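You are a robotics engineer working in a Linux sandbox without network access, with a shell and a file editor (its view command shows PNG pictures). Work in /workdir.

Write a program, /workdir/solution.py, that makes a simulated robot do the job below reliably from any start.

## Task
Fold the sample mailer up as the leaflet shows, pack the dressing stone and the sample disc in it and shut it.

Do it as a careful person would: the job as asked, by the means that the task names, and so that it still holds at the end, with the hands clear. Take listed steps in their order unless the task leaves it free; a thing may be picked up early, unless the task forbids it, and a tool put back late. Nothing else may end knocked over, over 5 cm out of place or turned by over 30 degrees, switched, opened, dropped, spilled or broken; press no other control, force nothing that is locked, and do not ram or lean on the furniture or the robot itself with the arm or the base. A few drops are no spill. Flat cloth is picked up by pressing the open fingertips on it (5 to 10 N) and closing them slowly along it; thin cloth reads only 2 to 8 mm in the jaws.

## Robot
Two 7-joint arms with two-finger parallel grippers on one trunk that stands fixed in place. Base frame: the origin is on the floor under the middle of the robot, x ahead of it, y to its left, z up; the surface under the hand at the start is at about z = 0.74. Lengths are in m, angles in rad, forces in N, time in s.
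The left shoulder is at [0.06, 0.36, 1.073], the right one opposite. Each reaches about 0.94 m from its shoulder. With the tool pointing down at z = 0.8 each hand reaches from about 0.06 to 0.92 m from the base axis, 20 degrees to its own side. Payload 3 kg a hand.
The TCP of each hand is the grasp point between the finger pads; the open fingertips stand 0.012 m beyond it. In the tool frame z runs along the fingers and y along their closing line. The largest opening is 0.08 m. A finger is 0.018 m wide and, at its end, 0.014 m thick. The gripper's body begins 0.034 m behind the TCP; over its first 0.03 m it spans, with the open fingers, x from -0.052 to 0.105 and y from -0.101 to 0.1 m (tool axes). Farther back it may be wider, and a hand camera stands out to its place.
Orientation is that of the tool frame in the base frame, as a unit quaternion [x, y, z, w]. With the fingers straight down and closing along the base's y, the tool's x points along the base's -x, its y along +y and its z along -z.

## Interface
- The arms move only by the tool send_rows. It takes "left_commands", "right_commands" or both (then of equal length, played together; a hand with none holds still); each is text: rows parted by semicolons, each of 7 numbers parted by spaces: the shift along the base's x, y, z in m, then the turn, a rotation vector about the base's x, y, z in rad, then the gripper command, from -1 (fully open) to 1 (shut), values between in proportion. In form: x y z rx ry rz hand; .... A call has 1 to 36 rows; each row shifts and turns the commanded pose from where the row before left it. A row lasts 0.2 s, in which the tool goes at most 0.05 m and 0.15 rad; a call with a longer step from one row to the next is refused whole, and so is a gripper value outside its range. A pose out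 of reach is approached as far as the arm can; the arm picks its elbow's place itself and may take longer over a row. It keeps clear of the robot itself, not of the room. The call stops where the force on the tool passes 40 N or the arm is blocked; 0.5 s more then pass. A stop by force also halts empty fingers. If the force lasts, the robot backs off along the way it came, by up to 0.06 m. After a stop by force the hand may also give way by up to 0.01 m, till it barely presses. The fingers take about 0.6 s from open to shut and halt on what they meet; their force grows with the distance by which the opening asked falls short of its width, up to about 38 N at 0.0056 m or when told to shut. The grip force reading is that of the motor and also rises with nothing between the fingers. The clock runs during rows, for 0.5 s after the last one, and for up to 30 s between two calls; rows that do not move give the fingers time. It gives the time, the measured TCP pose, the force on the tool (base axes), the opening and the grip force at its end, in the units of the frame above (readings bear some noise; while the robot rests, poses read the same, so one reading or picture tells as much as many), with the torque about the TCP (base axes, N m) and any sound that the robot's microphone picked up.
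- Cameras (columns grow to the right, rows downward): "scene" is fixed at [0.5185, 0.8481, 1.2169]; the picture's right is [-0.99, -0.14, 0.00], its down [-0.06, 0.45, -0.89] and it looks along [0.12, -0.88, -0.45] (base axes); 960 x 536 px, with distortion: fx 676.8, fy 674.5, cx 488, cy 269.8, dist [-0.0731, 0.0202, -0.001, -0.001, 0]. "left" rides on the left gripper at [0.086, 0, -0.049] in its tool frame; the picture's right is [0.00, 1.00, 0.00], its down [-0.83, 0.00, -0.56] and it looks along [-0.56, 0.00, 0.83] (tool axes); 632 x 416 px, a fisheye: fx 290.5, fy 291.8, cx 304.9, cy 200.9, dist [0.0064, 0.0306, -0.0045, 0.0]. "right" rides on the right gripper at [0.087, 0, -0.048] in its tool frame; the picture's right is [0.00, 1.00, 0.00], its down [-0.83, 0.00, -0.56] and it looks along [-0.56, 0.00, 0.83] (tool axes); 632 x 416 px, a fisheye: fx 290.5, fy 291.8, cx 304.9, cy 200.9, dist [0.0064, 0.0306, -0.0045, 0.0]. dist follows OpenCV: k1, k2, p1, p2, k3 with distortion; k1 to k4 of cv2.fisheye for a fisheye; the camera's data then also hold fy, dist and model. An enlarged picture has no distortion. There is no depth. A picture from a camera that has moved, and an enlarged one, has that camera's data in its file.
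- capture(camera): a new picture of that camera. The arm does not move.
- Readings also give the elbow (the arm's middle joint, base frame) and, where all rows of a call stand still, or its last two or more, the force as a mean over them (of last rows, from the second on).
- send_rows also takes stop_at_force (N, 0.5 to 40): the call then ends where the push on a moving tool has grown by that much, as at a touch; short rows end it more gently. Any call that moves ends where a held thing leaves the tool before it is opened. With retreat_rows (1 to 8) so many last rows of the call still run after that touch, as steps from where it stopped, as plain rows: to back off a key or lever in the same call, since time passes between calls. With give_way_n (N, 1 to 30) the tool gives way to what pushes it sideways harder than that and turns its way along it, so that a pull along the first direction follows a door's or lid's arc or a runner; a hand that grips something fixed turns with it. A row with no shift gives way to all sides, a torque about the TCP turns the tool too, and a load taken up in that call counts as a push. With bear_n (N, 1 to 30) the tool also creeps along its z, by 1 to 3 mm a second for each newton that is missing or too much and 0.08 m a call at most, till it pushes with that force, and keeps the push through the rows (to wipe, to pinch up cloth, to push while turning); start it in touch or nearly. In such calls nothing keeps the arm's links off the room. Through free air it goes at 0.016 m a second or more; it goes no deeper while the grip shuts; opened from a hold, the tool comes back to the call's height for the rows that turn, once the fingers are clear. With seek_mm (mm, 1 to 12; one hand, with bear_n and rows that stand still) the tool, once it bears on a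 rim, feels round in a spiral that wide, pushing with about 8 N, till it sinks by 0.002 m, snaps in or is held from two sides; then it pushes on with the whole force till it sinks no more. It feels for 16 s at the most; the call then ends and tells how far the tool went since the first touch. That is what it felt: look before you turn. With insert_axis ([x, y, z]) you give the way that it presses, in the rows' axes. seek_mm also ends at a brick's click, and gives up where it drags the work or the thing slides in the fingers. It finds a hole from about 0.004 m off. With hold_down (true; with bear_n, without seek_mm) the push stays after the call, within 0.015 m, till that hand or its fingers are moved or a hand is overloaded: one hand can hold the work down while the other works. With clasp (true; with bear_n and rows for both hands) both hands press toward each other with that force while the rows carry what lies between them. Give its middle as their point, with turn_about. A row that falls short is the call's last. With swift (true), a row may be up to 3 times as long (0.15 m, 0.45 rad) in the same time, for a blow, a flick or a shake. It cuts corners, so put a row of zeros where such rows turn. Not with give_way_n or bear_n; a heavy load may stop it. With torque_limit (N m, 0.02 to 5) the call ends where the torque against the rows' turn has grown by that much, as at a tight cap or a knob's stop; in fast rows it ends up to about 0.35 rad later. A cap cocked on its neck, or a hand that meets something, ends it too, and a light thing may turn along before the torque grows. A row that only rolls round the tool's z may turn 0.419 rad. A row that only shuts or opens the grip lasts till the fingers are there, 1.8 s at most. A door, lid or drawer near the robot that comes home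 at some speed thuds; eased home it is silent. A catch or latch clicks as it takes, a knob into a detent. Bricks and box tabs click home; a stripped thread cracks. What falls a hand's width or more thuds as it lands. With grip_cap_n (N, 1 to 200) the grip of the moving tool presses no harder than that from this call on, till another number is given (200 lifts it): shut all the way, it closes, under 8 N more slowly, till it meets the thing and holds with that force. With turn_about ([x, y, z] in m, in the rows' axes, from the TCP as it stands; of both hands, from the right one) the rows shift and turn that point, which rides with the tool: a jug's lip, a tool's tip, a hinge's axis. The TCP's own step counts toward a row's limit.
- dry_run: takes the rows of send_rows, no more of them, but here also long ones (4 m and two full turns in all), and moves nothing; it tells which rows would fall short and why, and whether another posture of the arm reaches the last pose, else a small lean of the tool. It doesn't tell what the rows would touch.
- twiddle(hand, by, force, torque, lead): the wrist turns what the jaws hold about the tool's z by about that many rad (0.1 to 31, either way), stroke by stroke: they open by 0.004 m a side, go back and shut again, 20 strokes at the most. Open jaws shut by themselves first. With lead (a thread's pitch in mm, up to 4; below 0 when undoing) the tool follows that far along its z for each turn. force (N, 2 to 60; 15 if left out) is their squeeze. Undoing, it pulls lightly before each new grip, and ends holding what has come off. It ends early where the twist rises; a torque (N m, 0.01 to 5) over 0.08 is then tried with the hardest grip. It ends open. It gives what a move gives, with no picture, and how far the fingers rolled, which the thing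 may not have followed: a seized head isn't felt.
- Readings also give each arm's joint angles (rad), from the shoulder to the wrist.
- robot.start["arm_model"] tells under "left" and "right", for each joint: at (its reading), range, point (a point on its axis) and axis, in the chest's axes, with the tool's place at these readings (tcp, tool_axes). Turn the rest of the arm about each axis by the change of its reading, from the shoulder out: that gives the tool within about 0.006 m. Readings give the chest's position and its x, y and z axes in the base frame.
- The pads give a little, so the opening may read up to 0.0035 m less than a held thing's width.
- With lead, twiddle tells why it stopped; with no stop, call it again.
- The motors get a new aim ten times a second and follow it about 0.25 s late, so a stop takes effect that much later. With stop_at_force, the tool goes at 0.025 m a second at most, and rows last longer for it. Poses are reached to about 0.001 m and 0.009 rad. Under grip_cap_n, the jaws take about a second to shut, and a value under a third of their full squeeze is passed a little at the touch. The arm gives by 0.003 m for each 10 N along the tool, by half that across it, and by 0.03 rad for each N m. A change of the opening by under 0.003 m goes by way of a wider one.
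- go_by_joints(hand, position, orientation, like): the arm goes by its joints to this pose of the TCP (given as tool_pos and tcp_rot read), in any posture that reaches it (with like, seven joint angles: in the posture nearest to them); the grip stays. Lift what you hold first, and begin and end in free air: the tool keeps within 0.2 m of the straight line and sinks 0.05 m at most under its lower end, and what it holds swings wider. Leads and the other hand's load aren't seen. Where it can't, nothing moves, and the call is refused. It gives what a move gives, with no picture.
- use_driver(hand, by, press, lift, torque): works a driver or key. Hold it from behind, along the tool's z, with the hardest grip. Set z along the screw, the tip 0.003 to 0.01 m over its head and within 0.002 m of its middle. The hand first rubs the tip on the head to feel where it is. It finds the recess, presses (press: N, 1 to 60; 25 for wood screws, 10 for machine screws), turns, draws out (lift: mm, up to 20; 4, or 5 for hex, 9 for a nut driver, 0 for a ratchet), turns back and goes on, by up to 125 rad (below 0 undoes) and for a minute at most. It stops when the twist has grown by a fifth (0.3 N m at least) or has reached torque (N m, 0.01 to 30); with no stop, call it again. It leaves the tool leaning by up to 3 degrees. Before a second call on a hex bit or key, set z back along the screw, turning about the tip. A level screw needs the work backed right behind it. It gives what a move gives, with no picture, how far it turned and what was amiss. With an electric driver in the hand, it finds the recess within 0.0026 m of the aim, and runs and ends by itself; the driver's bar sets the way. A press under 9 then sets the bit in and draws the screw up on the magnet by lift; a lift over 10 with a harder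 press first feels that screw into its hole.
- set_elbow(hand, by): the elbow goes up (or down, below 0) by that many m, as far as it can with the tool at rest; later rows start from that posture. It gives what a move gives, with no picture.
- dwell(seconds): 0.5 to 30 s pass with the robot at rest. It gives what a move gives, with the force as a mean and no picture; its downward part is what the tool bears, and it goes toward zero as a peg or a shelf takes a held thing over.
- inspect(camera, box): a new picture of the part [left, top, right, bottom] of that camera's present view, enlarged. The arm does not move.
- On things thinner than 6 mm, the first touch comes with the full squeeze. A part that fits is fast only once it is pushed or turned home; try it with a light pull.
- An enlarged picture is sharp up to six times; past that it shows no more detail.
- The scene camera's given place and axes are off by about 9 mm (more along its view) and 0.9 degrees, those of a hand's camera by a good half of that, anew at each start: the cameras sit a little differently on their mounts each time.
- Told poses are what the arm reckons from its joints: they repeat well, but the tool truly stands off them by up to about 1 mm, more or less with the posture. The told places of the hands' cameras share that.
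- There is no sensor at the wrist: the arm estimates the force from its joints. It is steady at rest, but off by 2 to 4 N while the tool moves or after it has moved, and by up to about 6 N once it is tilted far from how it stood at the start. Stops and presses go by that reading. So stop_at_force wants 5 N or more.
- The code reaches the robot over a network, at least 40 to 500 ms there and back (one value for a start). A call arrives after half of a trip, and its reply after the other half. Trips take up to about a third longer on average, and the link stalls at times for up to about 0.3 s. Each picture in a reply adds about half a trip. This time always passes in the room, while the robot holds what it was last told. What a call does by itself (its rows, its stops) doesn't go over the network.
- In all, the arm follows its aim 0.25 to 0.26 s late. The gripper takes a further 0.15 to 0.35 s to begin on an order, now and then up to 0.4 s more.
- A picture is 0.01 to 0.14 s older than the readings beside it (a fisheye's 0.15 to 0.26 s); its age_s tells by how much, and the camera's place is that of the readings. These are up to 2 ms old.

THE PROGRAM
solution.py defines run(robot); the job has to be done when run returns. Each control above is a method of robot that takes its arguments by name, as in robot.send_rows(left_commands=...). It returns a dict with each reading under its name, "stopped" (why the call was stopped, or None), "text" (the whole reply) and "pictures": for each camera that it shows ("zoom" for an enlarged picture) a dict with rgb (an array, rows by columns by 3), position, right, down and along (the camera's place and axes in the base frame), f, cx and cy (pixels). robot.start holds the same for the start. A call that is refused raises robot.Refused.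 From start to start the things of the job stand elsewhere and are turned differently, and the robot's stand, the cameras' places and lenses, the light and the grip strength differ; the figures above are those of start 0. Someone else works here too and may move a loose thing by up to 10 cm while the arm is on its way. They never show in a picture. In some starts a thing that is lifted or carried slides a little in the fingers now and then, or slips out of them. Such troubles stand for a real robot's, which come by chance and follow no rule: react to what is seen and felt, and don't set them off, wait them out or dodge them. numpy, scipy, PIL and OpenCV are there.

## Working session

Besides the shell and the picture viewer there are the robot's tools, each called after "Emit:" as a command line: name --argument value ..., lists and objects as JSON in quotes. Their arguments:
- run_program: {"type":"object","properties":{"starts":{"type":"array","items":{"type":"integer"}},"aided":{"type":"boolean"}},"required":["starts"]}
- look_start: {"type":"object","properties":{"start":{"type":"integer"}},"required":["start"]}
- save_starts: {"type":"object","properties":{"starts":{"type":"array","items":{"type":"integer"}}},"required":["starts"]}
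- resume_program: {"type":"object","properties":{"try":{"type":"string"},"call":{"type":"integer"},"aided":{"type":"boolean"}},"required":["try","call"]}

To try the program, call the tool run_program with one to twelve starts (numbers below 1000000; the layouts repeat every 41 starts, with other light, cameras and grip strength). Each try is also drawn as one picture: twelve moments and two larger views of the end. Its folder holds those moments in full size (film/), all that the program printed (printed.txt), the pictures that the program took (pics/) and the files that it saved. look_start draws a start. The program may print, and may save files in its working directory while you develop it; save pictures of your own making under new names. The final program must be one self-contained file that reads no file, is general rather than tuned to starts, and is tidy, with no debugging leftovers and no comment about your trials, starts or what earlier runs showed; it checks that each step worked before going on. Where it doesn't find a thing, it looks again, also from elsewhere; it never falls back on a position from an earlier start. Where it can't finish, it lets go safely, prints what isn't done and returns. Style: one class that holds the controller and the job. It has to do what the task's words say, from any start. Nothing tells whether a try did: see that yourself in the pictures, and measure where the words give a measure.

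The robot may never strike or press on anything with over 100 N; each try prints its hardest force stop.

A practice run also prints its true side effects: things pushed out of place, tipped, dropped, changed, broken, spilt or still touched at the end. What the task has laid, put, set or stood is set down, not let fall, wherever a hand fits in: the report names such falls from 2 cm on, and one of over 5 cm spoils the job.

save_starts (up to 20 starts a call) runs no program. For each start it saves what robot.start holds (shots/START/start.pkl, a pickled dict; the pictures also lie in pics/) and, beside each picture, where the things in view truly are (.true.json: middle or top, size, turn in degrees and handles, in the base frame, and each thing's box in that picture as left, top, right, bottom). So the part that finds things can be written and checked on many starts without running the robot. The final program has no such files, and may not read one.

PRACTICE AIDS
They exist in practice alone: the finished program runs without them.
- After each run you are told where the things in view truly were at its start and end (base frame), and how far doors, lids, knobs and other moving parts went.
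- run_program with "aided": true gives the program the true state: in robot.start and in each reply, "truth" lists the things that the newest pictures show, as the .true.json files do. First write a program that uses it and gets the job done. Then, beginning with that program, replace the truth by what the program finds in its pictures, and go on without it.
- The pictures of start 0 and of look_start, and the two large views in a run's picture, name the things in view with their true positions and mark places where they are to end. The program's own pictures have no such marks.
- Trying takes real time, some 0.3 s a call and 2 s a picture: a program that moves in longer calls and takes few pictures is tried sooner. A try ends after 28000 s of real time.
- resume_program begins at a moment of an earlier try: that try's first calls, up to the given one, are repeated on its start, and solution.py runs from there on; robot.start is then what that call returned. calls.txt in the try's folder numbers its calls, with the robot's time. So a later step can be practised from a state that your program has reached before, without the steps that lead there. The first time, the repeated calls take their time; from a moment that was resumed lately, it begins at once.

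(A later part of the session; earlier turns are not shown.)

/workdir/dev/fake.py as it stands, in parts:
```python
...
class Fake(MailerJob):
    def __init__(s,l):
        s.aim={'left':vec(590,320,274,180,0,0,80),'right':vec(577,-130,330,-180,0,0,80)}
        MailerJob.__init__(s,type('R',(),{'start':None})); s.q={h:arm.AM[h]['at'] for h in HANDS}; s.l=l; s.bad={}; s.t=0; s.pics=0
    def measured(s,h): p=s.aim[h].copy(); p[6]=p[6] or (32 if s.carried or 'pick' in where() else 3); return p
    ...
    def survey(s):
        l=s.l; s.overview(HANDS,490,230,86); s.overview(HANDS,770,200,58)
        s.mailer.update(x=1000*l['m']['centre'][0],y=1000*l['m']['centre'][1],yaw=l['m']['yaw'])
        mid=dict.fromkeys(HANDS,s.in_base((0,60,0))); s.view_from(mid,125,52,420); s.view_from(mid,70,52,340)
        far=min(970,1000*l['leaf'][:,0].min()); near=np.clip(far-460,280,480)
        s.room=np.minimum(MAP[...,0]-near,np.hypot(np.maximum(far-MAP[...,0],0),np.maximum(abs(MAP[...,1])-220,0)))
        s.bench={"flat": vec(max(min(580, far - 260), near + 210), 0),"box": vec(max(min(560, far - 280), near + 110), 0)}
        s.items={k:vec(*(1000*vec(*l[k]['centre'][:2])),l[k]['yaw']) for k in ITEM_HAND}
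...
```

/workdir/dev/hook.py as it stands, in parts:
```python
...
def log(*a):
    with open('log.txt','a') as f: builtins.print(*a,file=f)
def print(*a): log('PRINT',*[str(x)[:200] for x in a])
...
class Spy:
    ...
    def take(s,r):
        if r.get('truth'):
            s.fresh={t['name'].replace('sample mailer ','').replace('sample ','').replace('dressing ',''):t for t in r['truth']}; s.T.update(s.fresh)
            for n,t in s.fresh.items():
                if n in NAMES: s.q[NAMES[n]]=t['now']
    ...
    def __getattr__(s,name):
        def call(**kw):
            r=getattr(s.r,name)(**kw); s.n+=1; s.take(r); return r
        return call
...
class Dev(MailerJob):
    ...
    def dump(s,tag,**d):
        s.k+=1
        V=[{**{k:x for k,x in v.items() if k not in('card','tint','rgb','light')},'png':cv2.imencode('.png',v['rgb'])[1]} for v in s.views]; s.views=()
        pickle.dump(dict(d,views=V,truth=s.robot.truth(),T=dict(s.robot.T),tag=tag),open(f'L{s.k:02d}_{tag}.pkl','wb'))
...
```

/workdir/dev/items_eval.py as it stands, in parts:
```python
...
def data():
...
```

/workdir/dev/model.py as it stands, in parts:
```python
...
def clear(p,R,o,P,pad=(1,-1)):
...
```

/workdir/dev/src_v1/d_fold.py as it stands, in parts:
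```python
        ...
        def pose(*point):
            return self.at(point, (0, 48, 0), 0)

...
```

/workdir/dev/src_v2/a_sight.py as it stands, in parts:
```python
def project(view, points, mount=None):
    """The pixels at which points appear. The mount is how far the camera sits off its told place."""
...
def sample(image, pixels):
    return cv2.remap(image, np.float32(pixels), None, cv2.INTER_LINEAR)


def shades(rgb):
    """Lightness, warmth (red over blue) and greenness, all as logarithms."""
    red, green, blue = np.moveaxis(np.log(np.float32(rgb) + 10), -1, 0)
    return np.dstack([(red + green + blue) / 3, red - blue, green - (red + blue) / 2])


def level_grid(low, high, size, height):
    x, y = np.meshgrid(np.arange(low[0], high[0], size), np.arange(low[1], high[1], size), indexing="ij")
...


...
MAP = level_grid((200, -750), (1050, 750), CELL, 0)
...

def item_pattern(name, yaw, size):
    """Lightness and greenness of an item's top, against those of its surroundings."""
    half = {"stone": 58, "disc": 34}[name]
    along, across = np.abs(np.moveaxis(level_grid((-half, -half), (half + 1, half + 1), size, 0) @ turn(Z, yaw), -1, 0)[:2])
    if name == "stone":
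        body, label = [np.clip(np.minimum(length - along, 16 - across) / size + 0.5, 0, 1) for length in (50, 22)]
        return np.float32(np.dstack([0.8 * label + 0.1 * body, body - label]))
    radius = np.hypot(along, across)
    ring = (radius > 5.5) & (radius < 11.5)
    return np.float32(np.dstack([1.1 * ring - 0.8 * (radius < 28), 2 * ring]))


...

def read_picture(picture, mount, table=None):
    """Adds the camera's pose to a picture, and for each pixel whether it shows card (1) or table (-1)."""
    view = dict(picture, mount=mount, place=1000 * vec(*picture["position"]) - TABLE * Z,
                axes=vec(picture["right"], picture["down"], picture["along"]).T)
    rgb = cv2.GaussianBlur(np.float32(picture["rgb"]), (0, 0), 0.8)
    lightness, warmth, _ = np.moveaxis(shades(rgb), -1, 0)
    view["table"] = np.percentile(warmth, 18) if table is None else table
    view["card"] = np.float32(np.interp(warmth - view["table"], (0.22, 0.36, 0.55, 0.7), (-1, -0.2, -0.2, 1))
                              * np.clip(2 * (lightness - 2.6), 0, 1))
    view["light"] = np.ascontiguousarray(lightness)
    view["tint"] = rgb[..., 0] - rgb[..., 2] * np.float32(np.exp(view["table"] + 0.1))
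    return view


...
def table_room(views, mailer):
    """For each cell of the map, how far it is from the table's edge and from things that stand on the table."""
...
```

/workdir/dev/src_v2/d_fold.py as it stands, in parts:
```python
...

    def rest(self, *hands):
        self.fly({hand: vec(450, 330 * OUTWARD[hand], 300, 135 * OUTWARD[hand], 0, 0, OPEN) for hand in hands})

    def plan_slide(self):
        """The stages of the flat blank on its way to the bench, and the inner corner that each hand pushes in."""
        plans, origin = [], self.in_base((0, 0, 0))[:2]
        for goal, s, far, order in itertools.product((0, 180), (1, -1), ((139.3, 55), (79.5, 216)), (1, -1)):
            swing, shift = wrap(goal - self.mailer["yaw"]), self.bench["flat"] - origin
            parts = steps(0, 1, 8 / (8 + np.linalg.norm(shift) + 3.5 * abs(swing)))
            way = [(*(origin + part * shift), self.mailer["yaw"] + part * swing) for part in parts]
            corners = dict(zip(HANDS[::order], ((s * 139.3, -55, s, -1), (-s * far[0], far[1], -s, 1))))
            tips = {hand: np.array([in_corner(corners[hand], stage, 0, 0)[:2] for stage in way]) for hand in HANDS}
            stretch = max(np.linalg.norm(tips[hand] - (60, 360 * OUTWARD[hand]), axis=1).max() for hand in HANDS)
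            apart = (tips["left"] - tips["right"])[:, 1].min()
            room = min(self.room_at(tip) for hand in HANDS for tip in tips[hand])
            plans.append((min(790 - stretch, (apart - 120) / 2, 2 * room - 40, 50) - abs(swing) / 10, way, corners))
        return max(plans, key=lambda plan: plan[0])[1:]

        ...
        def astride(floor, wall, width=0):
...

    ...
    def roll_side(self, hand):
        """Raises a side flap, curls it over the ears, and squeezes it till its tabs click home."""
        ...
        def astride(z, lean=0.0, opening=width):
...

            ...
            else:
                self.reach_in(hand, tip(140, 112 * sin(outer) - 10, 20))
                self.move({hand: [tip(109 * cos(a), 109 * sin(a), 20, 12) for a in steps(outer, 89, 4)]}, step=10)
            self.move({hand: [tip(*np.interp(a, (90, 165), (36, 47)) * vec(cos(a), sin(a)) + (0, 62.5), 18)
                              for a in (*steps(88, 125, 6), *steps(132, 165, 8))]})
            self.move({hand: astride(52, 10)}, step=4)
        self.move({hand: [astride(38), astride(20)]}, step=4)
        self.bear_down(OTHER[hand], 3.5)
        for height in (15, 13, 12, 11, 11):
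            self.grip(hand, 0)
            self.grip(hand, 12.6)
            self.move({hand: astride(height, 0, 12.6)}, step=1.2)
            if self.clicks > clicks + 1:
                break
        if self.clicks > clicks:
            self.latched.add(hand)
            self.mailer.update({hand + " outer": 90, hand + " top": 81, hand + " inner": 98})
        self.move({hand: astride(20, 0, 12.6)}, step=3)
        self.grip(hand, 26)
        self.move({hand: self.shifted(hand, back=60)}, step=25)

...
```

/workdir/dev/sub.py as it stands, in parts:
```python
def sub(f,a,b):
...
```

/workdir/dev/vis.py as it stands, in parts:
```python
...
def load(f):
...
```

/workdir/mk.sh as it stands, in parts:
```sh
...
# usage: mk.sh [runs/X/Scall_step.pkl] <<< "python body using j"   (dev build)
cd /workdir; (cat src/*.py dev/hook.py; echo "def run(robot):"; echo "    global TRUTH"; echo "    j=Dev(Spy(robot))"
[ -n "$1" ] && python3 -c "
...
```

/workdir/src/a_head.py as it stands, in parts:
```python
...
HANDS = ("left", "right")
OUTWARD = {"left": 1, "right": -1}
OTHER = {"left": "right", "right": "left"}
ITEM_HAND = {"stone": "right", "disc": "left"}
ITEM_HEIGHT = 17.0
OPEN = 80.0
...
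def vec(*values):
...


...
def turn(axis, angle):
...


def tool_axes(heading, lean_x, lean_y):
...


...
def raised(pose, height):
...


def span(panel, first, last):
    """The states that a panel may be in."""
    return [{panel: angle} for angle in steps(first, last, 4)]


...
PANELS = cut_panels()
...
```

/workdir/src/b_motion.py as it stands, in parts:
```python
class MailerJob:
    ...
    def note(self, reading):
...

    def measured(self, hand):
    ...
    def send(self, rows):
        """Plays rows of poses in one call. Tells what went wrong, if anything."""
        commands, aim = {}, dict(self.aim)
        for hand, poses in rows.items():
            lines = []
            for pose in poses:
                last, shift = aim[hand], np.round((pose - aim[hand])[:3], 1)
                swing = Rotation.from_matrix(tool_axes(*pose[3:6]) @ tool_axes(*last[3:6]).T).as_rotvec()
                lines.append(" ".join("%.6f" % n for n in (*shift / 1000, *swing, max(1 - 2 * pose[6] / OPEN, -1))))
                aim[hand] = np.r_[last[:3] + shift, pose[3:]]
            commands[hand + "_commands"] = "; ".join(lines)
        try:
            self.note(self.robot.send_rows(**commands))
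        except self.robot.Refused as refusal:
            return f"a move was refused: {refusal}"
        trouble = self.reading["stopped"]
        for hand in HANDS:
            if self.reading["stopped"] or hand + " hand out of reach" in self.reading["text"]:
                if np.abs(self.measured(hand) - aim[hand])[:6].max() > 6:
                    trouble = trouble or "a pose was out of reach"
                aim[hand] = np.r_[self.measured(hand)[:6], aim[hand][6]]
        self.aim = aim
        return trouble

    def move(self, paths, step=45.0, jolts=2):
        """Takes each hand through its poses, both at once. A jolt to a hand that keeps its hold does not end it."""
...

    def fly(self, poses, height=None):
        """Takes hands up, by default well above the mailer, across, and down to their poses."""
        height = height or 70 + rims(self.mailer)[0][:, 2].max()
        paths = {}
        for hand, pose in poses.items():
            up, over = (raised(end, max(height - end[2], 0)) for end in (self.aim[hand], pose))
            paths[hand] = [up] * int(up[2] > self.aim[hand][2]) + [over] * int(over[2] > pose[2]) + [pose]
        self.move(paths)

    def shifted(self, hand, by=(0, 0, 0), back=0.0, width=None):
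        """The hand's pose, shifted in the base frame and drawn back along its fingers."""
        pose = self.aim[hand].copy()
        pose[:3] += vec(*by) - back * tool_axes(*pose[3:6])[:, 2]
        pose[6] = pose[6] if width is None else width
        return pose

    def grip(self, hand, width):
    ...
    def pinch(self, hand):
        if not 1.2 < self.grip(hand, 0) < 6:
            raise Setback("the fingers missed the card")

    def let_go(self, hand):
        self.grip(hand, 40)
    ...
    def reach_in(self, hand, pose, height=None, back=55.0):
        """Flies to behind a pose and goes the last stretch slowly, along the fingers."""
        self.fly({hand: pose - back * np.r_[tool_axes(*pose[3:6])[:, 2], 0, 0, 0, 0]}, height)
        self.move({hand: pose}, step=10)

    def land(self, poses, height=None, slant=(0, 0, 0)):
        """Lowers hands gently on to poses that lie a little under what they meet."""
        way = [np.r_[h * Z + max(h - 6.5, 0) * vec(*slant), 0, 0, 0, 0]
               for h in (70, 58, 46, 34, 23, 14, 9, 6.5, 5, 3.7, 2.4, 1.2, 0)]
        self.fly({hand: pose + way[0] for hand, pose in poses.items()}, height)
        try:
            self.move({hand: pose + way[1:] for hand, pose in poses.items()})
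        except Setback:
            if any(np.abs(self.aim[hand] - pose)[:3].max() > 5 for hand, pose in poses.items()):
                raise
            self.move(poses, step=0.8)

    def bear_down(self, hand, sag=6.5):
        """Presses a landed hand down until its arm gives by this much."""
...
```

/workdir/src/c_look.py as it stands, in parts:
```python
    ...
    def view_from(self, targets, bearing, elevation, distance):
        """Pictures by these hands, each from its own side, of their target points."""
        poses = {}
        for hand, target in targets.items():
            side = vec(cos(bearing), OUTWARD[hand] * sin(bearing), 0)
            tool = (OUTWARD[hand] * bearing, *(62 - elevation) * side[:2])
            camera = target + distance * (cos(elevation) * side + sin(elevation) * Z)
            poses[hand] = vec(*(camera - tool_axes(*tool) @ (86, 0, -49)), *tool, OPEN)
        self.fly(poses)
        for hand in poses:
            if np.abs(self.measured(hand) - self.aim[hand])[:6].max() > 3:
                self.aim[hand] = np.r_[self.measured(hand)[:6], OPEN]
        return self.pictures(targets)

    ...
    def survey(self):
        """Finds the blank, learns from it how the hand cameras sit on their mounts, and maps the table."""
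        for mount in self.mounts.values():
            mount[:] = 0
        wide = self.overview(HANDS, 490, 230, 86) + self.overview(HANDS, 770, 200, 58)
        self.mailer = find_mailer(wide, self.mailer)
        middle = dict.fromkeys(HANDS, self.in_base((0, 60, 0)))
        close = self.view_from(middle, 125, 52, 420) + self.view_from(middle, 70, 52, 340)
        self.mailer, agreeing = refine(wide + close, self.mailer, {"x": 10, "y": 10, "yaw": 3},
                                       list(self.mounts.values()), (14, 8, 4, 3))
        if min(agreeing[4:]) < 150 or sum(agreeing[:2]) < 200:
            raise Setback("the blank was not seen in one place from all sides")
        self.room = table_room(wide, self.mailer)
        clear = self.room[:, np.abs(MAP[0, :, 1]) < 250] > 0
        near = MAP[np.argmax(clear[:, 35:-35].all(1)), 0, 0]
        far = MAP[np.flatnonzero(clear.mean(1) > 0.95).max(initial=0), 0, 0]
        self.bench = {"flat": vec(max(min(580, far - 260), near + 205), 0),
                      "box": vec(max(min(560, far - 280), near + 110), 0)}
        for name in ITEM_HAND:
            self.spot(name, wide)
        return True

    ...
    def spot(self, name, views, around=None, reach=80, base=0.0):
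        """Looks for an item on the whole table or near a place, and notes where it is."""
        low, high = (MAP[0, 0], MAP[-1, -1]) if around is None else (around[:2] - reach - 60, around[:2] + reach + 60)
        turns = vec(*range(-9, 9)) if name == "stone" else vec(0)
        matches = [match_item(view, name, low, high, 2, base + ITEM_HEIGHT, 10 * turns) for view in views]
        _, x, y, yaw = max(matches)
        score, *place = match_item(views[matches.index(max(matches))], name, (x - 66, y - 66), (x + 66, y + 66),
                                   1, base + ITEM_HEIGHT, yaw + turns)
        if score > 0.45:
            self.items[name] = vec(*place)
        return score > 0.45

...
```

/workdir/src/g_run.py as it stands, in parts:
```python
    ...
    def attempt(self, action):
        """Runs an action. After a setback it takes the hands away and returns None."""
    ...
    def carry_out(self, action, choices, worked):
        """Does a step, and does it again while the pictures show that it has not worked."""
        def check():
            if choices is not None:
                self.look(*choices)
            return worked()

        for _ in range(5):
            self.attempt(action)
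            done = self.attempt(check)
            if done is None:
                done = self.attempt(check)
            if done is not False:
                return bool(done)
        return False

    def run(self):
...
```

```bash
cd /workdir && python3 - <<'E'
import sys,re; sys.path.insert(0,'dev')
from sub import sub
s=open('src/a_sight.py').read()
a=s.index('def item_pattern'); b=s.index('def read_picture')
s=s[:a]+'''def item_traits(lightness, greenness, greyness, size):
    """What tells the items from table and card, with broad shadows taken out."""
    detail = lightness - cv2.GaussianBlur(lightness, (0, 0), 14 / size)
    return np.float32(np.dstack([1.3 * detail, 6 * greenness, 0.7 * greyness]))


def item_pattern(name, yaw, size):
    """The traits of an item seen from above, and the part of that pattern that counts."""
    half = {"stone": 62, "disc": 40}[name]
    grid = level_grid((-half, -half), (half + 1, half + 1), size, 0) @ turn(Z, yaw)
    along, across, _ = np.abs(np.moveaxis(grid, -1, 0))
    if name == "stone":
        body, label = [np.clip(np.minimum(length - along, 16 - across) / size + 0.5, 0, 1) for length in (50, 22)]
        traits, mask = (0.8 * label + 0.1 * body, (body - label) / 7, body), (along < 59) & (across < 25)
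    else:
        radius = np.hypot(along, across)
        body, ring = np.float32(radius < 28), np.float32((radius > 5.5) & (radius < 11.5))
        traits, mask = (1.1 * ring - 0.8 * body, ring / 5, body - ring), radius < 27
    return item_traits(*(cv2.GaussianBlur(trait, (0, 0), 2 / size) for trait in traits), size), np.uint8(mask)


def match_item(view, name, low, high, size, height, yaws):
    """How well, where and at what yaw an item fits best in this part of a level plane."""
    grid = level_grid(low, high, size, height)
    rgb = cv2.GaussianBlur(sample(np.float32(view["rgb"]), project(view, grid)), (0, 0), 2 / size)
    lightness, warmth, greenness = np.moveaxis(shades(rgb) - (0, view["table"], 0), -1, 0)
    image = item_traits(lightness, greenness - 0.22 * np.maximum(warmth - 0.4, 0),
                        np.interp(warmth, (0.12, 0.3, 0.55, 0.75), (0, 1, 1, 0)), size)
    image += np.random.default_rng(0).normal(0, 0.05, image.shape).astype(np.float32)
    found = []
    for yaw in yaws:
        pattern, mask = item_pattern(name, yaw, size)
        _, score, _, (column, row) = cv2.minMaxLoc(cv2.matchTemplate(image, pattern, cv2.TM_CCOEFF_NORMED, mask=mask))
        found.append((score, *grid[row + len(pattern) // 2, column + len(pattern) // 2, :2], yaw))
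    return max(found)


'''+s[b:]
open('src/a_sight.py','w').write(s)
sub('src/c_look.py','''        if score > 0.45:
            self.items[name] = vec(*place)
        return score > 0.45''','''        if score > 0.55:
            self.items[name] = vec(*place)
        return score > 0.55''')
sub('src/c_look.py','(x - 66, y - 66), (x + 66, y + 66)','(x - 68, y - 68), (x + 68, y + 68)')
sub('src/c_look.py','''        if min(agreeing[4:]) < 150 or sum(agreeing[:2]) < 200:''','''        if min(agreeing[4:]) < 80 or sum(agreeing[:2]) < 0.3 * sum(agreeing[4:]):''')
sub('src/c_look.py','near + 110','near + 95')
sub('src/c_look.py','''            poses[hand] = vec(*(camera - tool_axes(*tool) @ (86, 0, -49)), *tool, OPEN)''','''            poses[hand] = within_reach(hand, vec(*(camera - tool_axes(*tool) @ (86, 0, -49)), *tool, OPEN))''')
sub('src/a_head.py','''def span(panel''','''def within_reach(hand, pose):
    """The pose, drawn in toward the hand's shoulder if the arm is too short for it."""
    up = -tool_axes(*pose[3:6])[:, 2]
    flange = pose[:3] + 207 * up - SHOULDER[hand]
    across = flange - up * (flange @ up)
    *wrist, height = flange - 88 * across / np.linalg.norm(across)
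    excess = max(1 - np.sqrt(ARM_LENGTH ** 2 - height ** 2) / np.linalg.norm(wrist), 0)
    return pose - excess * vec(*wrist, 0, 0, 0, 0, 0)


def span(panel''')
sub('src/a_head.py','''ITEM_HAND =''','''SHOULDER = {"left": np.array((60, 360, 333)), "right": np.array((60, -360, 333))}
ARM_LENGTH = 705.0
ITEM_HAND =''')
sub('src/d_fold.py','tips[hand] - (60, 360 * OUTWARD[hand])','tips[hand] - SHOULDER[hand][:2]')
sub('src/b_motion.py','''        trouble = self.reading["stopped"]
        for hand in HANDS:
            if self.reading["stopped"] or hand + " hand out of reach" in self.reading["text"]:
                if np.abs(self.measured(hand) - aim[hand])[:6].max() > 6:
                    trouble = trouble or "a pose was out of reach"
                aim[hand] = np.r_[self.measured(hand)[:6], aim[hand][6]]
        self.aim = aim
        return trouble
''','''        trouble, text = self.reading["stopped"], self.reading["text"]
        for hand in HANDS:
            miss = np.abs(self.measured(hand) - aim[hand])[:6].max()
            if self.reading["stopped"] or hand + " hand out of reach" in text or "out of reach" in text and miss > 12:
                if miss > 6:
                    trouble = trouble or "a pose was out of reach"
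                aim[hand] = np.r_[self.measured(hand)[:6], aim[hand][6]]
        self.aim = aim
        return trouble
''')
sub('src/b_motion.py','''            up, over = (raised(end, max(height - end[2], 0)) for end in (self.aim[hand], pose))''','''            up, over = (within_reach(hand, raised(end, max(height - end[2], 0))) for end in (self.aim[hand], pose))''')
sub('src/b_motion.py','''        pose[6] = pose[6] if width is None else width
        return pose
''','''        pose[6] = pose[6] if width is None else width
        return within_reach(hand, pose) if back else pose
''')
sub('src/b_motion.py','''        self.fly({hand: pose - back * np.r_[tool_axes(*pose[3:6])[:, 2], 0, 0, 0, 0]}, height)''','''        self.fly({hand: within_reach(hand, pose - back * np.r_[tool_axes(*pose[3:6])[:, 2], 0, 0, 0, 0])}, height)''')
sub('src/b_motion.py','''        try:
            self.move({hand: pose + way[1:] for hand, pose in poses.items()})
        except Setback:
            if any(np.abs(self.aim[hand] - pose)[:3].max() > 5 for hand, pose in poses.items()):
                raise
            self.move(poses, step=0.8)
''','''        with self.stops_allowed_near(poses, 5):
            self.move({hand: pose + way[1:] for hand, pose in poses.items()})
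        if self.reading["stopped"]:
            self.move(poses, step=0.8)
''')
sub('src/b_motion.py','''    def fly(self''','''    @contextlib.contextmanager
    def stops_allowed_near(self, poses, distance):
        """For moves that are meant to touch: a stop is no setback if it leaves the hands this close to these poses."""
        try:
            yield
        except Setback:
            if any(np.abs(self.aim[hand] - pose)[:3].max() > distance for hand, pose in poses.items()):
                raise

    def fly(self''')
sub('src/d_fold.py','''            self.grip(hand, 0)
            self.grip(hand, 12.6)
            self.move({hand: astride(height, 0, 12.6)}, step=1.2)
''','''            with self.stops_allowed_near({hand: astride(20)}, 11):
                self.grip(hand, 0)
                self.grip(hand, 12.6)
                self.move({hand: astride(height, 0, 12.6)}, step=1.2)
''')
sub('src/d_fold.py','(15, 13, 12, 11, 11)','(15, 13, 12, 12, 11, 11)')
sub('src/d_fold.py','''        self.move({hand: astride(20, 0, 12.6)}, step=3)
''','''        with self.stops_allowed_near({hand: astride(20)}, 11):
            self.move({hand: astride(20, 0, 12.6)}, step=3)
''')
sub('src/d_fold.py','''    def rest(self, *hands):
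        self.fly({hand: vec(450, 330 * OUTWARD[hand], 300, 135 * OUTWARD[hand], 0, 0, OPEN) for hand in hands})

''','')
sub('src/b_motion.py','''    def shifted(self''','''    def rest(self, *hands):
        self.fly({hand: vec(500, 330 * OUTWARD[hand], 300, 135 * OUTWARD[hand], 0, 0, OPEN) for hand in hands})

    def unwind(self):
        """Gives a free arm its plain posture back when its upper arm has wound round toward its joints' ends."""
        for hand in HANDS:
            if hand not in self.holds and abs(self.reading[hand + "_joint angles"][2]) > 0.8:
                self.rest(hand)
                with contextlib.suppress(self.robot.Refused):
                    self.note(self.robot.go_by_joints(
                        hand=hand, position=self.reading[hand + "_tool_pos"],
                        orientation=self.reading[hand + "_tcp_rot"],
                        like=[0, 0, 0, 2.3, 0, 0.9, self.reading[hand + "_joint angles"][6]]))
                    self.aim[hand] = np.r_[self.measured(hand)[:6], OPEN]

    def shifted(self''')
sub('src/g_run.py','''        for _ in range(5):
            self.attempt(action)''','''        for _ in range(5):
            self.attempt(self.unwind)
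            self.attempt(action)''')
sub('dev/hook.py','''r=getattr(s.r,name)(**kw); s.n+=1; s.take(r); return r''','''try: r=getattr(s.r,name)(**kw)
            except s.Refused as e: log('REFUSED',name,str(e)[:300]); raise
            if name=='go_by_joints': log('JOINTS',kw['hand'],r['t'],r[kw['hand']+'_joint angles'],r['stopped'],1000*(vec(*r[kw['hand']+'_tool_pos'])-kw['position']))
            s.n+=1; s.take(r); return r''')
E
cat > /tmp/t7.py <<'E'
exec(open('/workdir/dev/items_eval.py').read())
R={}
for tag,n,v,a,base,t in data():
    if a is None: continue
    turns = vec(*range(-9, 9)) if n == "stone" else vec(0)
    _,x,y,yaw=match_item(v,n,a[:2]-140,a[:2]+140,2,base+17,10*turns)
    s,x,y,yaw=match_item(v,n,(x-68,y-68),(x+68,y+68),1,base+17,yaw+turns)
    e=np.linalg.norm(1000*vec(*t['centre'][:2])-(x,y)); R.setdefault((n,bool(e<8)),[]).append((round(s,2),round(float(e),1)))
for k,r in R.items(): print(k,len(r),sorted(r)[:3],sorted(r)[-1],max(x[1] for x in r))
E
python3 /tmp/t7.py; python3 dev/fake.py | grep -v apart; ls runs/057_start60/S*_1[12].pkl
./mk.sh $(ls runs/057_start60/S*_12.pkl) <<'E'
j.limit=2; j.last=12; j.run()
E
```

```text
('disc', True) 47 [(0.82, 1.4), (0.84, 1.9), (0.84, 2.2)] (0.88, 2.2) 3.2
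('stone', True) 41 [(0.65, 2.8), (0.77, 2.8), (0.78, 0.4)] (0.83, 2.0) 4.0
('disc', False) 4 [(0.4, 50.6), (0.41, 542.4), (0.45, 255.2)] (0.45, 508.9) 542.4
('stone', False) 1 [(0.32, 205.7)] (0.32, 205.7) 205.7
runs/057_start60/S223_11.pkl
runs/057_start60/S257_11.pkl
runs/057_start60/S282_12.pklTraceback (most recent call last):
  File "/workdir/dev/fake.py", line 74, in <module>
    try: j.go()
         ~~~~^^
  File "/workdir/dev/fake.py", line 62, in go
    act(); m=s.mailer
    ~~~^^
  File "<string>", line 784, in lay_across
  File "<string>", line 572, in land
TypeError: 'NoneType' object is not subscriptable
```

```bash
cd /workdir && sed -i "s/type('R',(),{'start':None})/type('R',(),{'start':{'stopped':None}})/; s/near + 210/near + 205/; s/near + 110/near + 95/; s/280,480)/280,505)/" dev/fake.py && python3 dev/fake.py | grep -v apart; grep -h "'flat'" runs/05[67]_*/log.txt | sed -E "s/.*'flat': array\(\[ *([0-9]+).*'box': array\(\[ *([0-9]+).*/\1 \2/" | tr '\n' '|'
```

```text
time 762.8 pics 62
near left park.pick.fly 1 [(-214, 8)]
reach left lay_across 4 [(772, 32), (772, 18), (727, 2), (723, 0)]
reach left look.view_from.fly 4 [(738, 32), (738, 18), (716, 2), (714, 0)]
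reach right lay_across 3 [(736, 35), (710, 11), (702, 13)]
reach right look.view_from.fly 5 [(720, 35), (706, 11), (705, 32), (705, 21)]
reach right open_lid 3 [(717, 32), (717, 18), (715, 21)]
reach right open_lid.let_go 3 [(713, 32), (713, 18), (711, 21)]
reach right open_lid.let_go.grip 3 [(717, 32), (717, 18), (715, 21)]
reach right tuck_in.reach_in.fly 3 [(705, 32), (705, 18), (704, 21)]
550 510|600 560|555 495|660 560|650 560|545 495|550 530|645 560|645 560|570 550|690 595|495 445|595 560|595 560|645 560|
```

Emit:
resume_program --try "057_start60" --call 282 --aided true

```text
start 60: the program ran to its end; ended at 707 s after 21 calls; force stops 1, the hardest at 40 N; side effects: none; picture: runs/058_start60/film.png
truly, at the start (base frame, m): sample mailer middle [0.555, -0.22, 0.741], turned -47.0 degrees; dressing stone middle [0.439, -0.415, 0.748], turned -147.0 degrees; sample mailer inside top [0.558, -0.217, 0.743], turned -47.0 degrees; sample disc middle [0.483, 0.14, 0.748], turned 67.0 degrees; sample mailer left lid wing middle [0.608, -0.029, 0.741], turned to 0.0 degrees (shut 90.0, open 0.0); sample mailer left back ear middle [0.539, -0.08, 0.741], turned to 0.0 degrees (shut 90.0, open 0.0); sample mailer left wall top middle [0.448, -0.104, 0.741], turned to 0.0 degrees (shut 90.0, open 0.0); sample mailer left outer wall middle [0.471, -0.129, 0.741], turned to -0.0 degrees (shut 90.0, open 0.0); sample mailer left inner wall middle [0.426, -0.08, 0.741], turned to 0.0 degrees (shut 90.0, open 0.0); sample mailer lid middle [0.678, -0.106, 0.741], turned to -0.0 degrees (shut 90.0, open 0.0); sample mailer back wall middle [0.618, -0.162, 0.741], turned to -0.0 degrees (shut 90.0, open 0.0); sample mailer tuck flap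 middle [0.736, -0.052, 0.741], turned to -0.0 degrees (shut 90.0, open 0.0); sample mailer right front ear middle [0.572, -0.36, 0.741], turned to -0.0 degrees (shut 90.0, open 0.0); sample mailer left front ear middle [0.417, -0.193, 0.741], turned to -0.0 degrees (shut 90.0, open 0.0); sample mailer front wall middle [0.494, -0.277, 0.741], turned to 0.0 degrees (shut 90.0, open 0.0); sample mailer right wall top middle [0.663, -0.336, 0.741], turned to 0.0 degrees (shut 90.0, open 0.0)
truly, at the end (base frame, m): sample mailer middle [0.55, -0.002, 0.741], turned -91.0 degrees; dressing stone middle [0.437, -0.459, 0.748], turned -146.0 degrees; sample mailer inside top [0.554, -0.002, 0.743], turned -91.0 degrees; sample disc middle [0.484, 0.461, 0.748], turned 67.0 degrees; sample mailer right wall top middle [0.549, -0.092, 0.803], turned to 84.5 degrees (shut 90.0, open 0.0); sample mailer left wall top middle [0.55, 0.088, 0.803], turned to 87.4 degrees (shut 90.0, open 0.0); sample mailer right lid wing middle [0.658, -0.108, 0.82], turned to 0.1 degrees (shut 90.0, open 0.0); sample mailer left lid wing middle [0.66, 0.101, 0.821], turned to 1.0 degrees (shut 90.0, open 0.0); sample mailer right outer wall middle [0.549, -0.096, 0.772], turned to 89.5 degrees (shut 90.0, open 0.0); sample mailer right front ear middle [0.518, -0.092, 0.771], turned to 89.5 degrees (shut 90.0, open 0.0); sample mailer left outer wall middle [0.55, 0.091, 0.772], turned to 89.5 degrees (shut 90.0, open 0.0); sample mailer right inner wall middle [0.549, -0.088, 0.773], turned to 94.8 degrees (shut 90.0, open 0.0); sample mailer left front ear middle [0.52, 0.088, 0.771], turned to 89.5 degrees (shut 90.0, open 0.0); sample mailer right back ear middle [0.582, -0.092, 0.773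], turned to 89.5 degrees (shut 90.0, open 0.0); sample mailer left inner wall middle [0.55, 0.084, 0.773], turned to 91.9 degrees (shut 90.0, open 0.0); sample mailer left back ear middle [0.584, 0.088, 0.773], turned to 89.6 degrees (shut 90.0, open 0.0)
truly, parts that move: sample mailer left lid wing turns from 90 (shut) to 0 (open) degrees: 0 at the start, 0 to 1.4 on the way, 1 at the end; sample mailer left back ear turns from 90 (shut) to 0 (open) degrees: 0 at the start, -33 to 159.9 on the way, 89.6 at the end; sample mailer left wall top turns from 90 (shut) to 0 (open) degrees: 0 at the start, -0.4 to 98.3 on the way, 87.4 at the end; sample mailer left outer wall turns from 90 (shut) to 0 (open) degrees: -0 at the start, -0.8 to 90.5 on the way, 89.5 at the end; sample mailer left inner wall turns from 90 (shut) to 0 (open) degrees: 0 at the start, 0 to 110.4 on the way, 91.9 at the end; sample mailer lid turns from 90 (shut) to 0 (open) degrees: -0 at the start, -104.6 to 2.9 on the way, -64.3 at the end; sample mailer back wall turns from 90 (shut) to 0 (open) degrees: -0 at the start, -0 to 149.4 on the way, 84.3 at the end; sample mailer tuck flap turns from 90 (shut) to 0 (open) degrees: -0 at the start, -0.6 to 110.9 on the way, 64.5 at the end
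```

```bash
cd /workdir && cut -c1-220 runs/058_start60/log.txt; sed -E 's/ +/ /g' runs/058_start60/joints.txt | head -4;  grep -E "lay_across |view_from.fly" runs/057_start62/joints.txt | sed -E 's/ +/ /g' | sed -n '11,22p'; grep -E "LOOK[4-7] " runs/057_start62/log.txt
```

```text
#1 unwind.rest.fly t=657 Lbe=89 Lt=87 Lo=90 Li=92 back=86 Rfe=90 Lfe=90 front=90 Rt=85 Ro=90 Rbe=90 Ri=95
JOINTS right 661.7 [-0.162, -0.288, 0.222, 2.461, 0.075, 0.965, -0.766] None [ 0.2 -0.2  0.1]
STEP 12laylidback #2
#3 act.open_lid.hold_for.bear_down t=663 d=[0.5 1.7] 0.3 |l e=[-0.4  0.3  6.5] F=[ 2 -1 19] lw=2.8
#4 act.open_lid.reach_in.fly t=666
#5 act.open_lid.reach_in t=668 d=[0.4 1.8] 0.4 |l e=[-0.4  0.5  6.4] F=[ 2 -1 20] lw=2.8
#6 act.open_lid.pinch.grip t=670 lid=3 d=[0.5 1.9] 0.3 |l e=[-0.3  0.5  6.3] F=[ 2 -1 19] lw=2.8 rw=2.8
#7 act.open_lid t=677 lid=-104 back=83 tuck=111 d=[1.1 1.7] -0.1 |l e=[-0.2  0.5  6.3] F=[ 1  0 21] lw=2.8 rw=2.6
#9 act.open_lid t=686 lid=-70 tuck=68 d=[1.1 1.4] 0.1 |l e=[-0.1  0.3  6.2] F=[ 1 -1 20] lw=2.8 rw=2.6
#10 act.open_lid.let_go.grip t=688 lid=-65 tuck=64 d=[1.1 1.5] 0.1 |l e=[-0.1  0.4  6.2] F=[ 2  0 20] lw=2.8
#11 act.open_lid.let_go t=689 d=[1.1 1.5] 0.1 |l e=[-0.1  0.4  6.2] F=[ 1 -1 19] lw=2.8
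#12 check.look.view_from.fly t=692
#15 check.look.view_from.fly t=697
LOOK1 12laylidback 0.006 #17 [547.1  -1.8 -91.1] d=[0.2 2.3] 0.2 Rt=81/84 Ri=98/95 Lt=81/87 Li=98/92
#18 release t=701 d=[0.3 2.3] 0.7 lw=2.8
#19 release.let_go.grip t=702 d=[0.2 2.6] 0.6
#20 release.let_go t=704 d=[0.2 2.6] 0.7
#21 rest.fly t=707
PRINT The mailer is folded, packed and shut.
#1 unwind.rest.fly r [ 500 -330 300 -135 0 0 80] [ 2.2 0.5 -2.2 2.4 0.4 1. -1.1]
#3 act.open_lid.hold_for.bear_down l [495 55 46 89 1 42 0] [-0.4 0.7 0.9 2.3 1.1 0.2 -2.4]
#4 act.open_lid.reach_in.fly r [610 -37 249 -91 1 0 64] [ 0.1 0.4 0.4 1.8 -0.2 1. -0.9]
#5 act.open_lid.reach_in r [609 -37 199 -91 1 0 64] [ 0.2 0.5 0.4 1.8 -0.2 0.9 -0.9]
#49 act.lay_across l [553 106 14 180 0 0 0] [ 0.3 0.6 0.2 2.2 -0.3 0.4 0.6]
#49 act.lay_across r [ 578 -299 13 -180 0 0 0] [ 0.4 0.6 -0.2 2.3 0.4 0.3 -0.2]
#50 act.lay_across l [542 70 14 180 0 0 0] [ 0.4 0.6 0.2 2.1 -0.2 0.4 0.7]
#50 act.lay_across r [ 778 -231 13 -180 0 0 0] [ 0.4 1. -0.2 1.3 0.3 0.8 0. ]
#51 act.lay_across l [538 75 14 180 0 0 0] [ 0.3 0.6 0.2 2.1 -0.2 0.4 0.7]
#51 act.lay_across r [ 782 -235 13 -180 0 0 0] [ 0.3 1. -0.2 1.3 0.3 0.8 0. ]
#52 check.look.view_from.fly l [595 111 308 125 -8 11 80] [-0. 0.1 0.5 2.1 0.1 0.8 -0.6]
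#52 check.look.view_from.fly r [ 595 -161 308 -125 -8 -11 80] [ 0.4 0. -0.1 2.2 0.2 0.8 -0.8]
#70 act.crease_walls.look.view_from.fly l [588 106 308 125 -8 11 80] [ 0.1 0. 0.4 2.1 0.2 0.7 -0.6]
#73 act.crease_walls.look.view_from.fly l [712 133 308 80 2 14 80] [-0. 0.5 0.4 1.5 0.1 1.1 -1.5]
#86 check.look.view_from.fly l [588 101 308 125 -8 11 80] [ 0.3 0. 0.2 2.1 0.2 0.8 -0.6]
#86 check.look.view_from.fly r [ 588 -170 308 -125 -8 -11 80] [-0.3 -0. 0.6 2.2 0.2 0.8 -0.8]
LOOK4 01putitemsaside 0.004 #42 [637.1 -49.  143.9] d=[-1.7  0.5] -0.0
LOOK6 02layblankacross 0.004 #55 [684.   -4.9 177.1] d=[-1.4  1.1] -0.2 tuck=3/0
LOOK7 03creasewalls 0.010 #75 [684.4  -9.4 177.2] d=[-1.3 -1.4] -0.3 tuck=3/0
```

```bash
cd /workdir && cat > /tmp/t8.py <<'E'
exec(open('/workdir/dev/vis.py').read())
L=pickle.load(open('dev/layouts.pkl','rb'))
for k in L:
    s=pickle.load(open(f'shots/{k}/start.pkl','rb')); V=[read_picture(s['pictures'][h],np.zeros(6)) for h in HANDS]
    l=L[k]; m=dict(dict.fromkeys(PANELS,0.),x=1000*l['m']['centre'][0],y=1000*l['m']['centre'][1],yaw=l['m']['yaw'])
    room=table_room(V,m); clear=room[:,np.abs(MAP[0,:,1])<250]>0
    l['near']=MAP[np.argmax(clear[:,35:-35].all(1)),0,0]; print(k,l['near'],round(1000*l['leaf'][:,0].min()),end=' | ')
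pickle.dump(L,open('dev/layouts.pkl','wb'))
E
python3 /tmp/t8.py; sed -i "s/near=np.clip(far-460,280,505)/near=l['near']/" dev/fake.py; echo; python3 dev/fake.py | grep -v apart
```

```text
0 430 913 | 1 405 874 | 2 445 917 | 3 450 753 | 4 400 876 | 5 440 778 | 6 325 770 | 7 395 792 | 8 330 811 | 9 445 927 | 10 430 823 | 11 440 898 | 12 405 833 | 13 395 890 | 14 420 817 | 15 340 720 | 16 395 877 | 17 355 734 | 18 430 972 | 19 335 835 | 20 355 778 | 21 480 962 | 22 370 774 | 23 350 779 | 24 395 759 | 25 340 809 | 26 390 871 | 27 410 828 | 28 425 865 | 29 435 868 | 30 390 848 | 31 400 876 | 32 540 1091 | 33 410 878 | 34 400 862 | 35 395 926 | 36 385 813 | 37 385 906 | 38 435 850 | 39 390 852 | 40 390 796 | 
time 763.3999999999999 pics 62
near left park.pick.fly 1 [(-214, 8)]
reach left lay_across 5 [(805, 32), (721, 3), (716, 2), (707, 38)]
reach left look.view_from.fly 4 [(771, 32), (712, 3), (710, 2), (703, 38)]
reach right lay_across 3 [(712, 11), (712, 5), (703, 10)]
reach right look.view_from.fly 4 [(708, 11), (708, 5), (705, 32), (705, 21)]
reach right open_lid 1 [(750, 32)]
reach right open_lid.let_go 2 [(738, 32), (704, 21)]
reach right open_lid.let_go.grip 1 [(750, 32)]
reach right tuck_in.reach_in 1 [(711, 32)]
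reach right tuck_in.reach_in.fly 1 [(705, 32)]
```

```bash
cd /workdir && rm -rf dev/src_v3 && cp -r src dev/src_v3 && cat > sum.sh <<'E'
#!/bin/bash
# summary of newest (or given) run
cd /workdir; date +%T; n=${1:-$(ls -d runs/* | tail -1 | cut -c6-8)}
for d in runs/${n}_*; do echo "== $d steps: $(grep STEP $d/log.txt | cut -c6-7 | uniq -c | awk '{if($1>1)printf "%sx%s ",$2,$1; l=$2} END{print "last " l}') unw $(grep -c JOINTS $d/log.txt)"; grep -E "PRINT|TEXT|OFF|LOWELB|REFUSED|Error:" $d/log.txt | grep -v "heard: click\|roll_side.*OFF\|PRINT Setback: stopped" | sed -E 's/ d=\[.*(TEXT|OFF)/ \1/; s/\(the readings.*//; s/, approached as far as the arm can//' | cut -c1-200 | head -8; done
E
chmod +x sum.sh; ./mk.sh <<'E'
j.limit=3; j.run()
E
```

```text
(no output)
```

Emit:
run_program --starts '[41,52,62,42,45,46,47,48,51,53,54,55]' --aided true

```text
start 41: the program ran to its end; ended at 856 s after 409 calls; force stops 0; side effects: none; picture: runs/059_start41/film.png
truly, at the start (base frame, m): sample mailer middle [0.592, 0.083, 0.741], turned 55.0 degrees; dressing stone middle [0.617, -0.289, 0.748], turned 44.0 degrees; sample mailer inside top [0.589, 0.086, 0.743], turned 55.0 degrees; sample disc middle [0.618, 0.313, 0.748], turned -31.0 degrees; sample mailer right lid wing middle [0.514, 0.265, 0.741], turned to 0.0 degrees (shut 90.0, open 0.0); sample mailer left front ear middle [0.595, -0.058, 0.741], turned to -0.0 degrees (shut 90.0, open 0.0); sample mailer left inner wall middle [0.482, -0.073, 0.741], turned to 0.0 degrees (shut 90.0, open 0.0); sample mailer left wall top middle [0.501, -0.046, 0.741], turned to 0.0 degrees (shut 90.0, open 0.0); sample mailer right back ear middle [0.589, 0.224, 0.741], turned to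 0.0 degrees (shut 90.0, open 0.0); sample mailer left outer wall middle [0.521, -0.018, 0.741], turned to -0.0 degrees (shut 90.0, open 0.0); sample mailer lid middle [0.455, 0.179, 0.741], turned to -0.0 degrees (shut 90.0, open 0.0); sample mailer tuck flap middle [0.39, 0.225, 0.741], turned to -0.0 degrees (shut 90.0, open 0.0); sample mailer back wall middle [0.522, 0.132, 0.741], turned to -0.0 degrees (shut 90.0, open 0.0); sample mailer right outer wall middle [0.663, 0.185, 0.741], turned to -0.0 degrees (shut 90.0, open 0.0); sample mailer right wall top middle [0.682, 0.212, 0.741], turned to 0.0 degrees (shut 90.0, open 0.0); sample mailer front wall middle [0.661, 0.035, 0.741], turned to 0.0 degrees (shut 90.0, open 0.0)
truly, at the end (base frame, m): sample mailer left wall top middle [0.572, 0.094, 0.803], turned to 86.5 degrees (shut 90.0, open 0.0); sample mailer right wall top middle [0.57, -0.086, 0.803], turned to 84.6 degrees (shut 90.0, open 0.0); sample mailer left outer wall middle [0.572, 0.098, 0.772], turned to 89.6 degrees (shut 90.0, open 0.0); sample mailer right outer wall middle [0.57, -0.09, 0.772], turned to 89.6 degrees (shut 90.0, open 0.0); sample mailer left inner wall middle [0.571, 0.09, 0.773], turned to 92.8 degrees (shut 90.0, open 0.0); sample mailer right inner wall middle [0.57, -0.082, 0.773], turned to 94.7 degrees (shut 90.0, open 0.0); sample mailer lid middle [0.571, 0.004, 0.801], turned to 90.8 degrees (shut 90.0, open 0.0); sample mailer front wall middle [0.517, 0.004, 0.772], turned to 89.2 degrees (shut 90.0, open 0.0); sample mailer back wall middle [0.624, 0.004, 0.772], turned to 91.2 degrees (shut 90.0, open 0.0)
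truly, parts that move: sample mailer right lid wing turns from 90 (shut) to 0 (open) degrees: 0 at the start, 0 to 162 on the way, 94.9 at the end; sample mailer left front ear turns from 90 (shut) to 0 (open) degrees: -0 at the start, -25.7 to 159.6 on the way, 89.5 at the end; sample mailer left inner wall turns from 90 (shut) to 0 (open) degrees: 0 at the start, 0 to 111.3 on the way, 92.8 at the end; sample mailer left wall top turns from 90 (shut) to 0 (open) degrees: 0 at the start, -0.3 to 98 on the way, 86.5 at the end; sample mailer right back ear turns from 90 (shut) to 0 (open) degrees: 0 at the start, -27.9 to 159.2 on the way, 89.5 at the end; sample mailer left outer wall turns from 90 (shut) to 0 (open) degrees: -0 at the start, -0.6 to 90.5 on the way, 89.6 at the end; sample mailer lid turns from 90 (shut) to 0 (open) degrees: -0 at the start, -109.7 to 90.8 on the way, 90.8 at the end; sample mailer tuck flap turns from 90 (shut) to 0 (open) degrees: -0 at the start, -2.7 to 111.5 on the way, 88.8 at the end

start 52: the program ran to its end; ended at 1031 s after 518 calls; force stops 0; side effects: none; picture: runs/059_start52/film.png
truly, at the start (base frame, m): sample mailer middle [0.643, -0.161, 0.741], turned -28.0 degrees; dressing stone middle [0.536, -0.387, 0.748], turned -155.0 degrees; sample mailer inside top [0.645, -0.157, 0.743], turned -28.0 degrees; sample disc middle [0.773, 0.209, 0.748], turned 150.0 degrees; sample mailer left front ear middle [0.504, -0.181, 0.741], turned to -0.0 degrees (shut 90.0, open 0.0); sample mailer front wall middle [0.604, -0.235, 0.741], turned to 0.0 degrees (shut 90.0, open 0.0); sample mailer left outer wall middle [0.534, -0.103, 0.741], turned to -0.0 degrees (shut 90.0, open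 0.0); sample mailer left wall top middle [0.504, -0.087, 0.741], turned to 0.0 degrees (shut 90.0, open 0.0); sample mailer left inner wall middle [0.475, -0.071, 0.741], turned to 0.0 degrees (shut 90.0, open 0.0); sample mailer right front ear middle [0.705, -0.288, 0.741], turned to -0.0 degrees (shut 90.0, open 0.0); sample mailer left back ear middle [0.582, -0.034, 0.741], turned to 0.0 degrees (shut 90.0, open 0.0); sample mailer back wall middle [0.683, -0.086, 0.741], turned to -0.0 degrees (shut 90.0, open 0.0); sample mailer right outer wall middle [0.753, -0.219, 0.741], turned to -0.0 degrees (shut 90.0, open 0.0); sample mailer right wall top middle [0.783, -0.235, 0.741], turned to 0.0 degrees (shut 90.0, open 0.0)
truly, at the end (base frame, m): sample mailer right wall top middle [0.556, -0.108, 0.803], turned to 80.9 degrees (shut 90.0, open 0.0); sample mailer right outer wall middle [0.556, -0.111, 0.772], turned to 89.6 degrees (shut 90.0, open 0.0); sample mailer right lid wing middle [0.557, -0.098, 0.78], turned to 94.6 degrees (shut 90.0, open 0.0); sample mailer right inner wall middle [0.556, -0.104, 0.774], turned to 98.4 degrees (shut 90.0, open 0.0); sample mailer left wall top middle [0.559, 0.073, 0.803], turned to 84.2 degrees (shut 90.0, open 0.0); sample mailer left outer wall middle [0.559, 0.076, 0.772], turned to 89.6 degrees (shut 90.0, open 0.0); sample mailer left lid wing middle [0.56, 0.062, 0.78], turned to 94.6 degrees (shut 90.0, open 0.0); sample mailer lid middle [0.558, -0.018, 0.802], turned to 89.4 degrees (shut 90.0, open 0.0); sample mailer tuck flap middle [0.506, -0.017, 0.775], turned to 90.2 degrees (shut 90.0, open 0.0); sample mailer front wall middle [0.503, -0.017, 0.772], turned to 89.5 degrees (shut 90.0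, open 0.0)
truly, parts that move: sample mailer left front ear turns from 90 (shut) to 0 (open) degrees: -0 at the start, -24.4 to 160.9 on the way, 89.5 at the end; sample mailer front wall turns from 90 (shut) to 0 (open) degrees: 0 at the start, -2 to 146.9 on the way, 89.5 at the end; sample mailer left outer wall turns from 90 (shut) to 0 (open) degrees: -0 at the start, -0.7 to 90.6 on the way, 89.6 at the end; sample mailer left wall top turns from 90 (shut) to 0 (open) degrees: 0 at the start, -0.3 to 98.3 on the way, 84.2 at the end; sample mailer left inner wall turns from 90 (shut) to 0 (open) degrees: 0 at the start, 0 to 96.6 on the way, 95.1 at the end; sample mailer right front ear turns from 90 (shut) to 0 (open) degrees: -0 at the start, -24.4 to 159.1 on the way, 89.5 at the end; sample mailer left back ear turns from 90 (shut) to 0 (open) degrees: 0 at the start, -31.8 to 159.6 on the way, 89.5 at the end; sample mailer back wall turns from 90 (shut) to 0 (open) degrees: -0 at the start, -0 to 149.1 on the way, 90.8 at the end

start 62: the program ran to its end; ended at 941 s after 402 calls; force stops 0; side effects: none; picture: runs/059_start62/film.png
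truly, at the start (base frame, m): sample mailer middle [0.638, -0.05, 0.741], turned 144.0 degrees; dressing stone middle [0.651, -0.39, 0.748], turned -148.0 degrees; sample mailer inside top [0.636, -0.054, 0.743], turned 144.0 degrees; sample disc middle [0.721, 0.269, 0.748], turned 34.0 degrees; sample mailer tuck flap middle [0.493, -0.25, 0.741], turned to -0.0 degrees (shut 90.0, open 0.0); sample mailer lid middle [0.539, -0.186, 0.741], turned to -0.0 degrees (shut 90.0, open 0.0); sample mailer left lid wing middle [0.624, -0.248, 0.741], turned to 0.0 degrees (shut 90.0, open 0.0); sample mailer right front ear middle [0.595, 0.084, 0.741], turned to -0.0 degrees (shut 90.0, open 0.0); sample mailer right lid wing middle [0.455, -0.125, 0.741], turned to 0.0 degrees (shut 90.0, open 0.0); sample mailer back wall middle [0.588, -0.119, 0.741], turned to -0.0 degrees (shut 90.0, open 0.0); sample mailer right wall top middle [0.511, 0.043, 0.741], turned to -0.0 degrees (shut 90.0, open 0.0); sample mailer right outer wall middle [0.538, 0.023, 0.741], turned to -0.0 degrees (shut 90.0, open 0.0); sample mailer left back ear middle [0.681, -0.185, 0.741], turned to 0.0 degrees (shut 90.0, open 0.0); sample mailer right inner wall middle [0.484, 0.062, 0.741], turned to -0.0 degrees (shut 90.0, open 0.0); sample mailer front wall middle [0.688, 0.018, 0.741], turned to 0.0 degrees (shut 90.0, open 0.0); sample mailer right back ear middle [0.497, -0.051, 0.741], turned to 0.0 degrees (shut 90.0, open 0.0)
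truly, at the end (base frame, m): sample mailer middle [0.584, -0.001, 0.741], turned -90.0 degrees; sample mailer right wall top middle [0.584, -0.092, 0.803], turned to 81.8 degrees (shut 90.0, open 0.0); sample mailer left wall top middle [0.583, 0.089, 0.803], turned to 81.9 degrees (shut 90.0, open 0.0); sample mailer left outer wall middle [0.583, 0.092, 0.772], turned to 89.6 degrees (shut 90.0, open 0.0); sample mailer right outer wall middle [0.584, -0.095, 0.772], turned to 89.6 degrees (shut 90.0, open 0.0); sample mailer right lid wing middle [0.584, -0.082, 0.78], turned to 94.6 degrees (shut 90.0, open 0.0); sample mailer left lid wing middle [0.584, 0.079, 0.78], turned to 94.9 degrees (shut 90.0, open 0.0); sample mailer right inner wall middle [0.584, -0.088, 0.774], turned to 97.5 degrees (shut 90.0, open 0.0); sample mailer lid middle [0.584, -0.001, 0.802], turned to 89.4 degrees (shut 90.0, open 0.0); sample mailer tuck flap middle [0.532, -0.002, 0.775], turned to 90.3 degrees (shut 90.0, open 0.0); sample mailer front wall middle [0.529, -0.002, 0.772], turned to 89.4 degrees (shut 90.0, open 0.0); sample mailer back wall middle [0.637, -0.001, 0.772], turned to 91.0 degrees (shut 90.0, open 0.0)
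truly, parts that move: sample mailer tuck flap turns from 90 (shut) to 0 (open) degrees: -0 at the start, -1.8 to 111.8 on the way, 90.3 at the end; sample mailer lid turns from 90 (shut) to 0 (open) degrees: -0 at the start, -107.8 to 89.4 on the way, 89.4 at the end; sample mailer left lid wing turns from 90 (shut) to 0 (open) degrees: 0 at the start, 0 to 161.8 on the way, 94.9 at the end; sample mailer right front ear turns from 90 (shut) to 0 (open) degrees: -0 at the start, -22.7 to 160.8 on the way, 89.5 at the end; sample mailer right lid wing turns from 90 (shut) to 0 (open) degrees: 0 at the start, 0 to 161.2 on the way, 94.6 at the end; sample mailer back wall turns from 90 (shut) to 0 (open) degrees: -0 at the start, -0 to 148.1 on the way, 91 at the end; sample mailer right wall top turns from 90 (shut) to 0 (open) degrees: -0 at the start, -0.7 to 98 on the way, 81.8 at the end; sample mailer right outer wall turns from 90 (shut) to 0 (open) degrees: -0 at the start, -0.1 to 90.5 on the way, 89.6 at the end

start 42: the program ran to its end; ended at 861 s after 404 calls; force stops 0; side effects: none; picture: runs/059_start42/film.png
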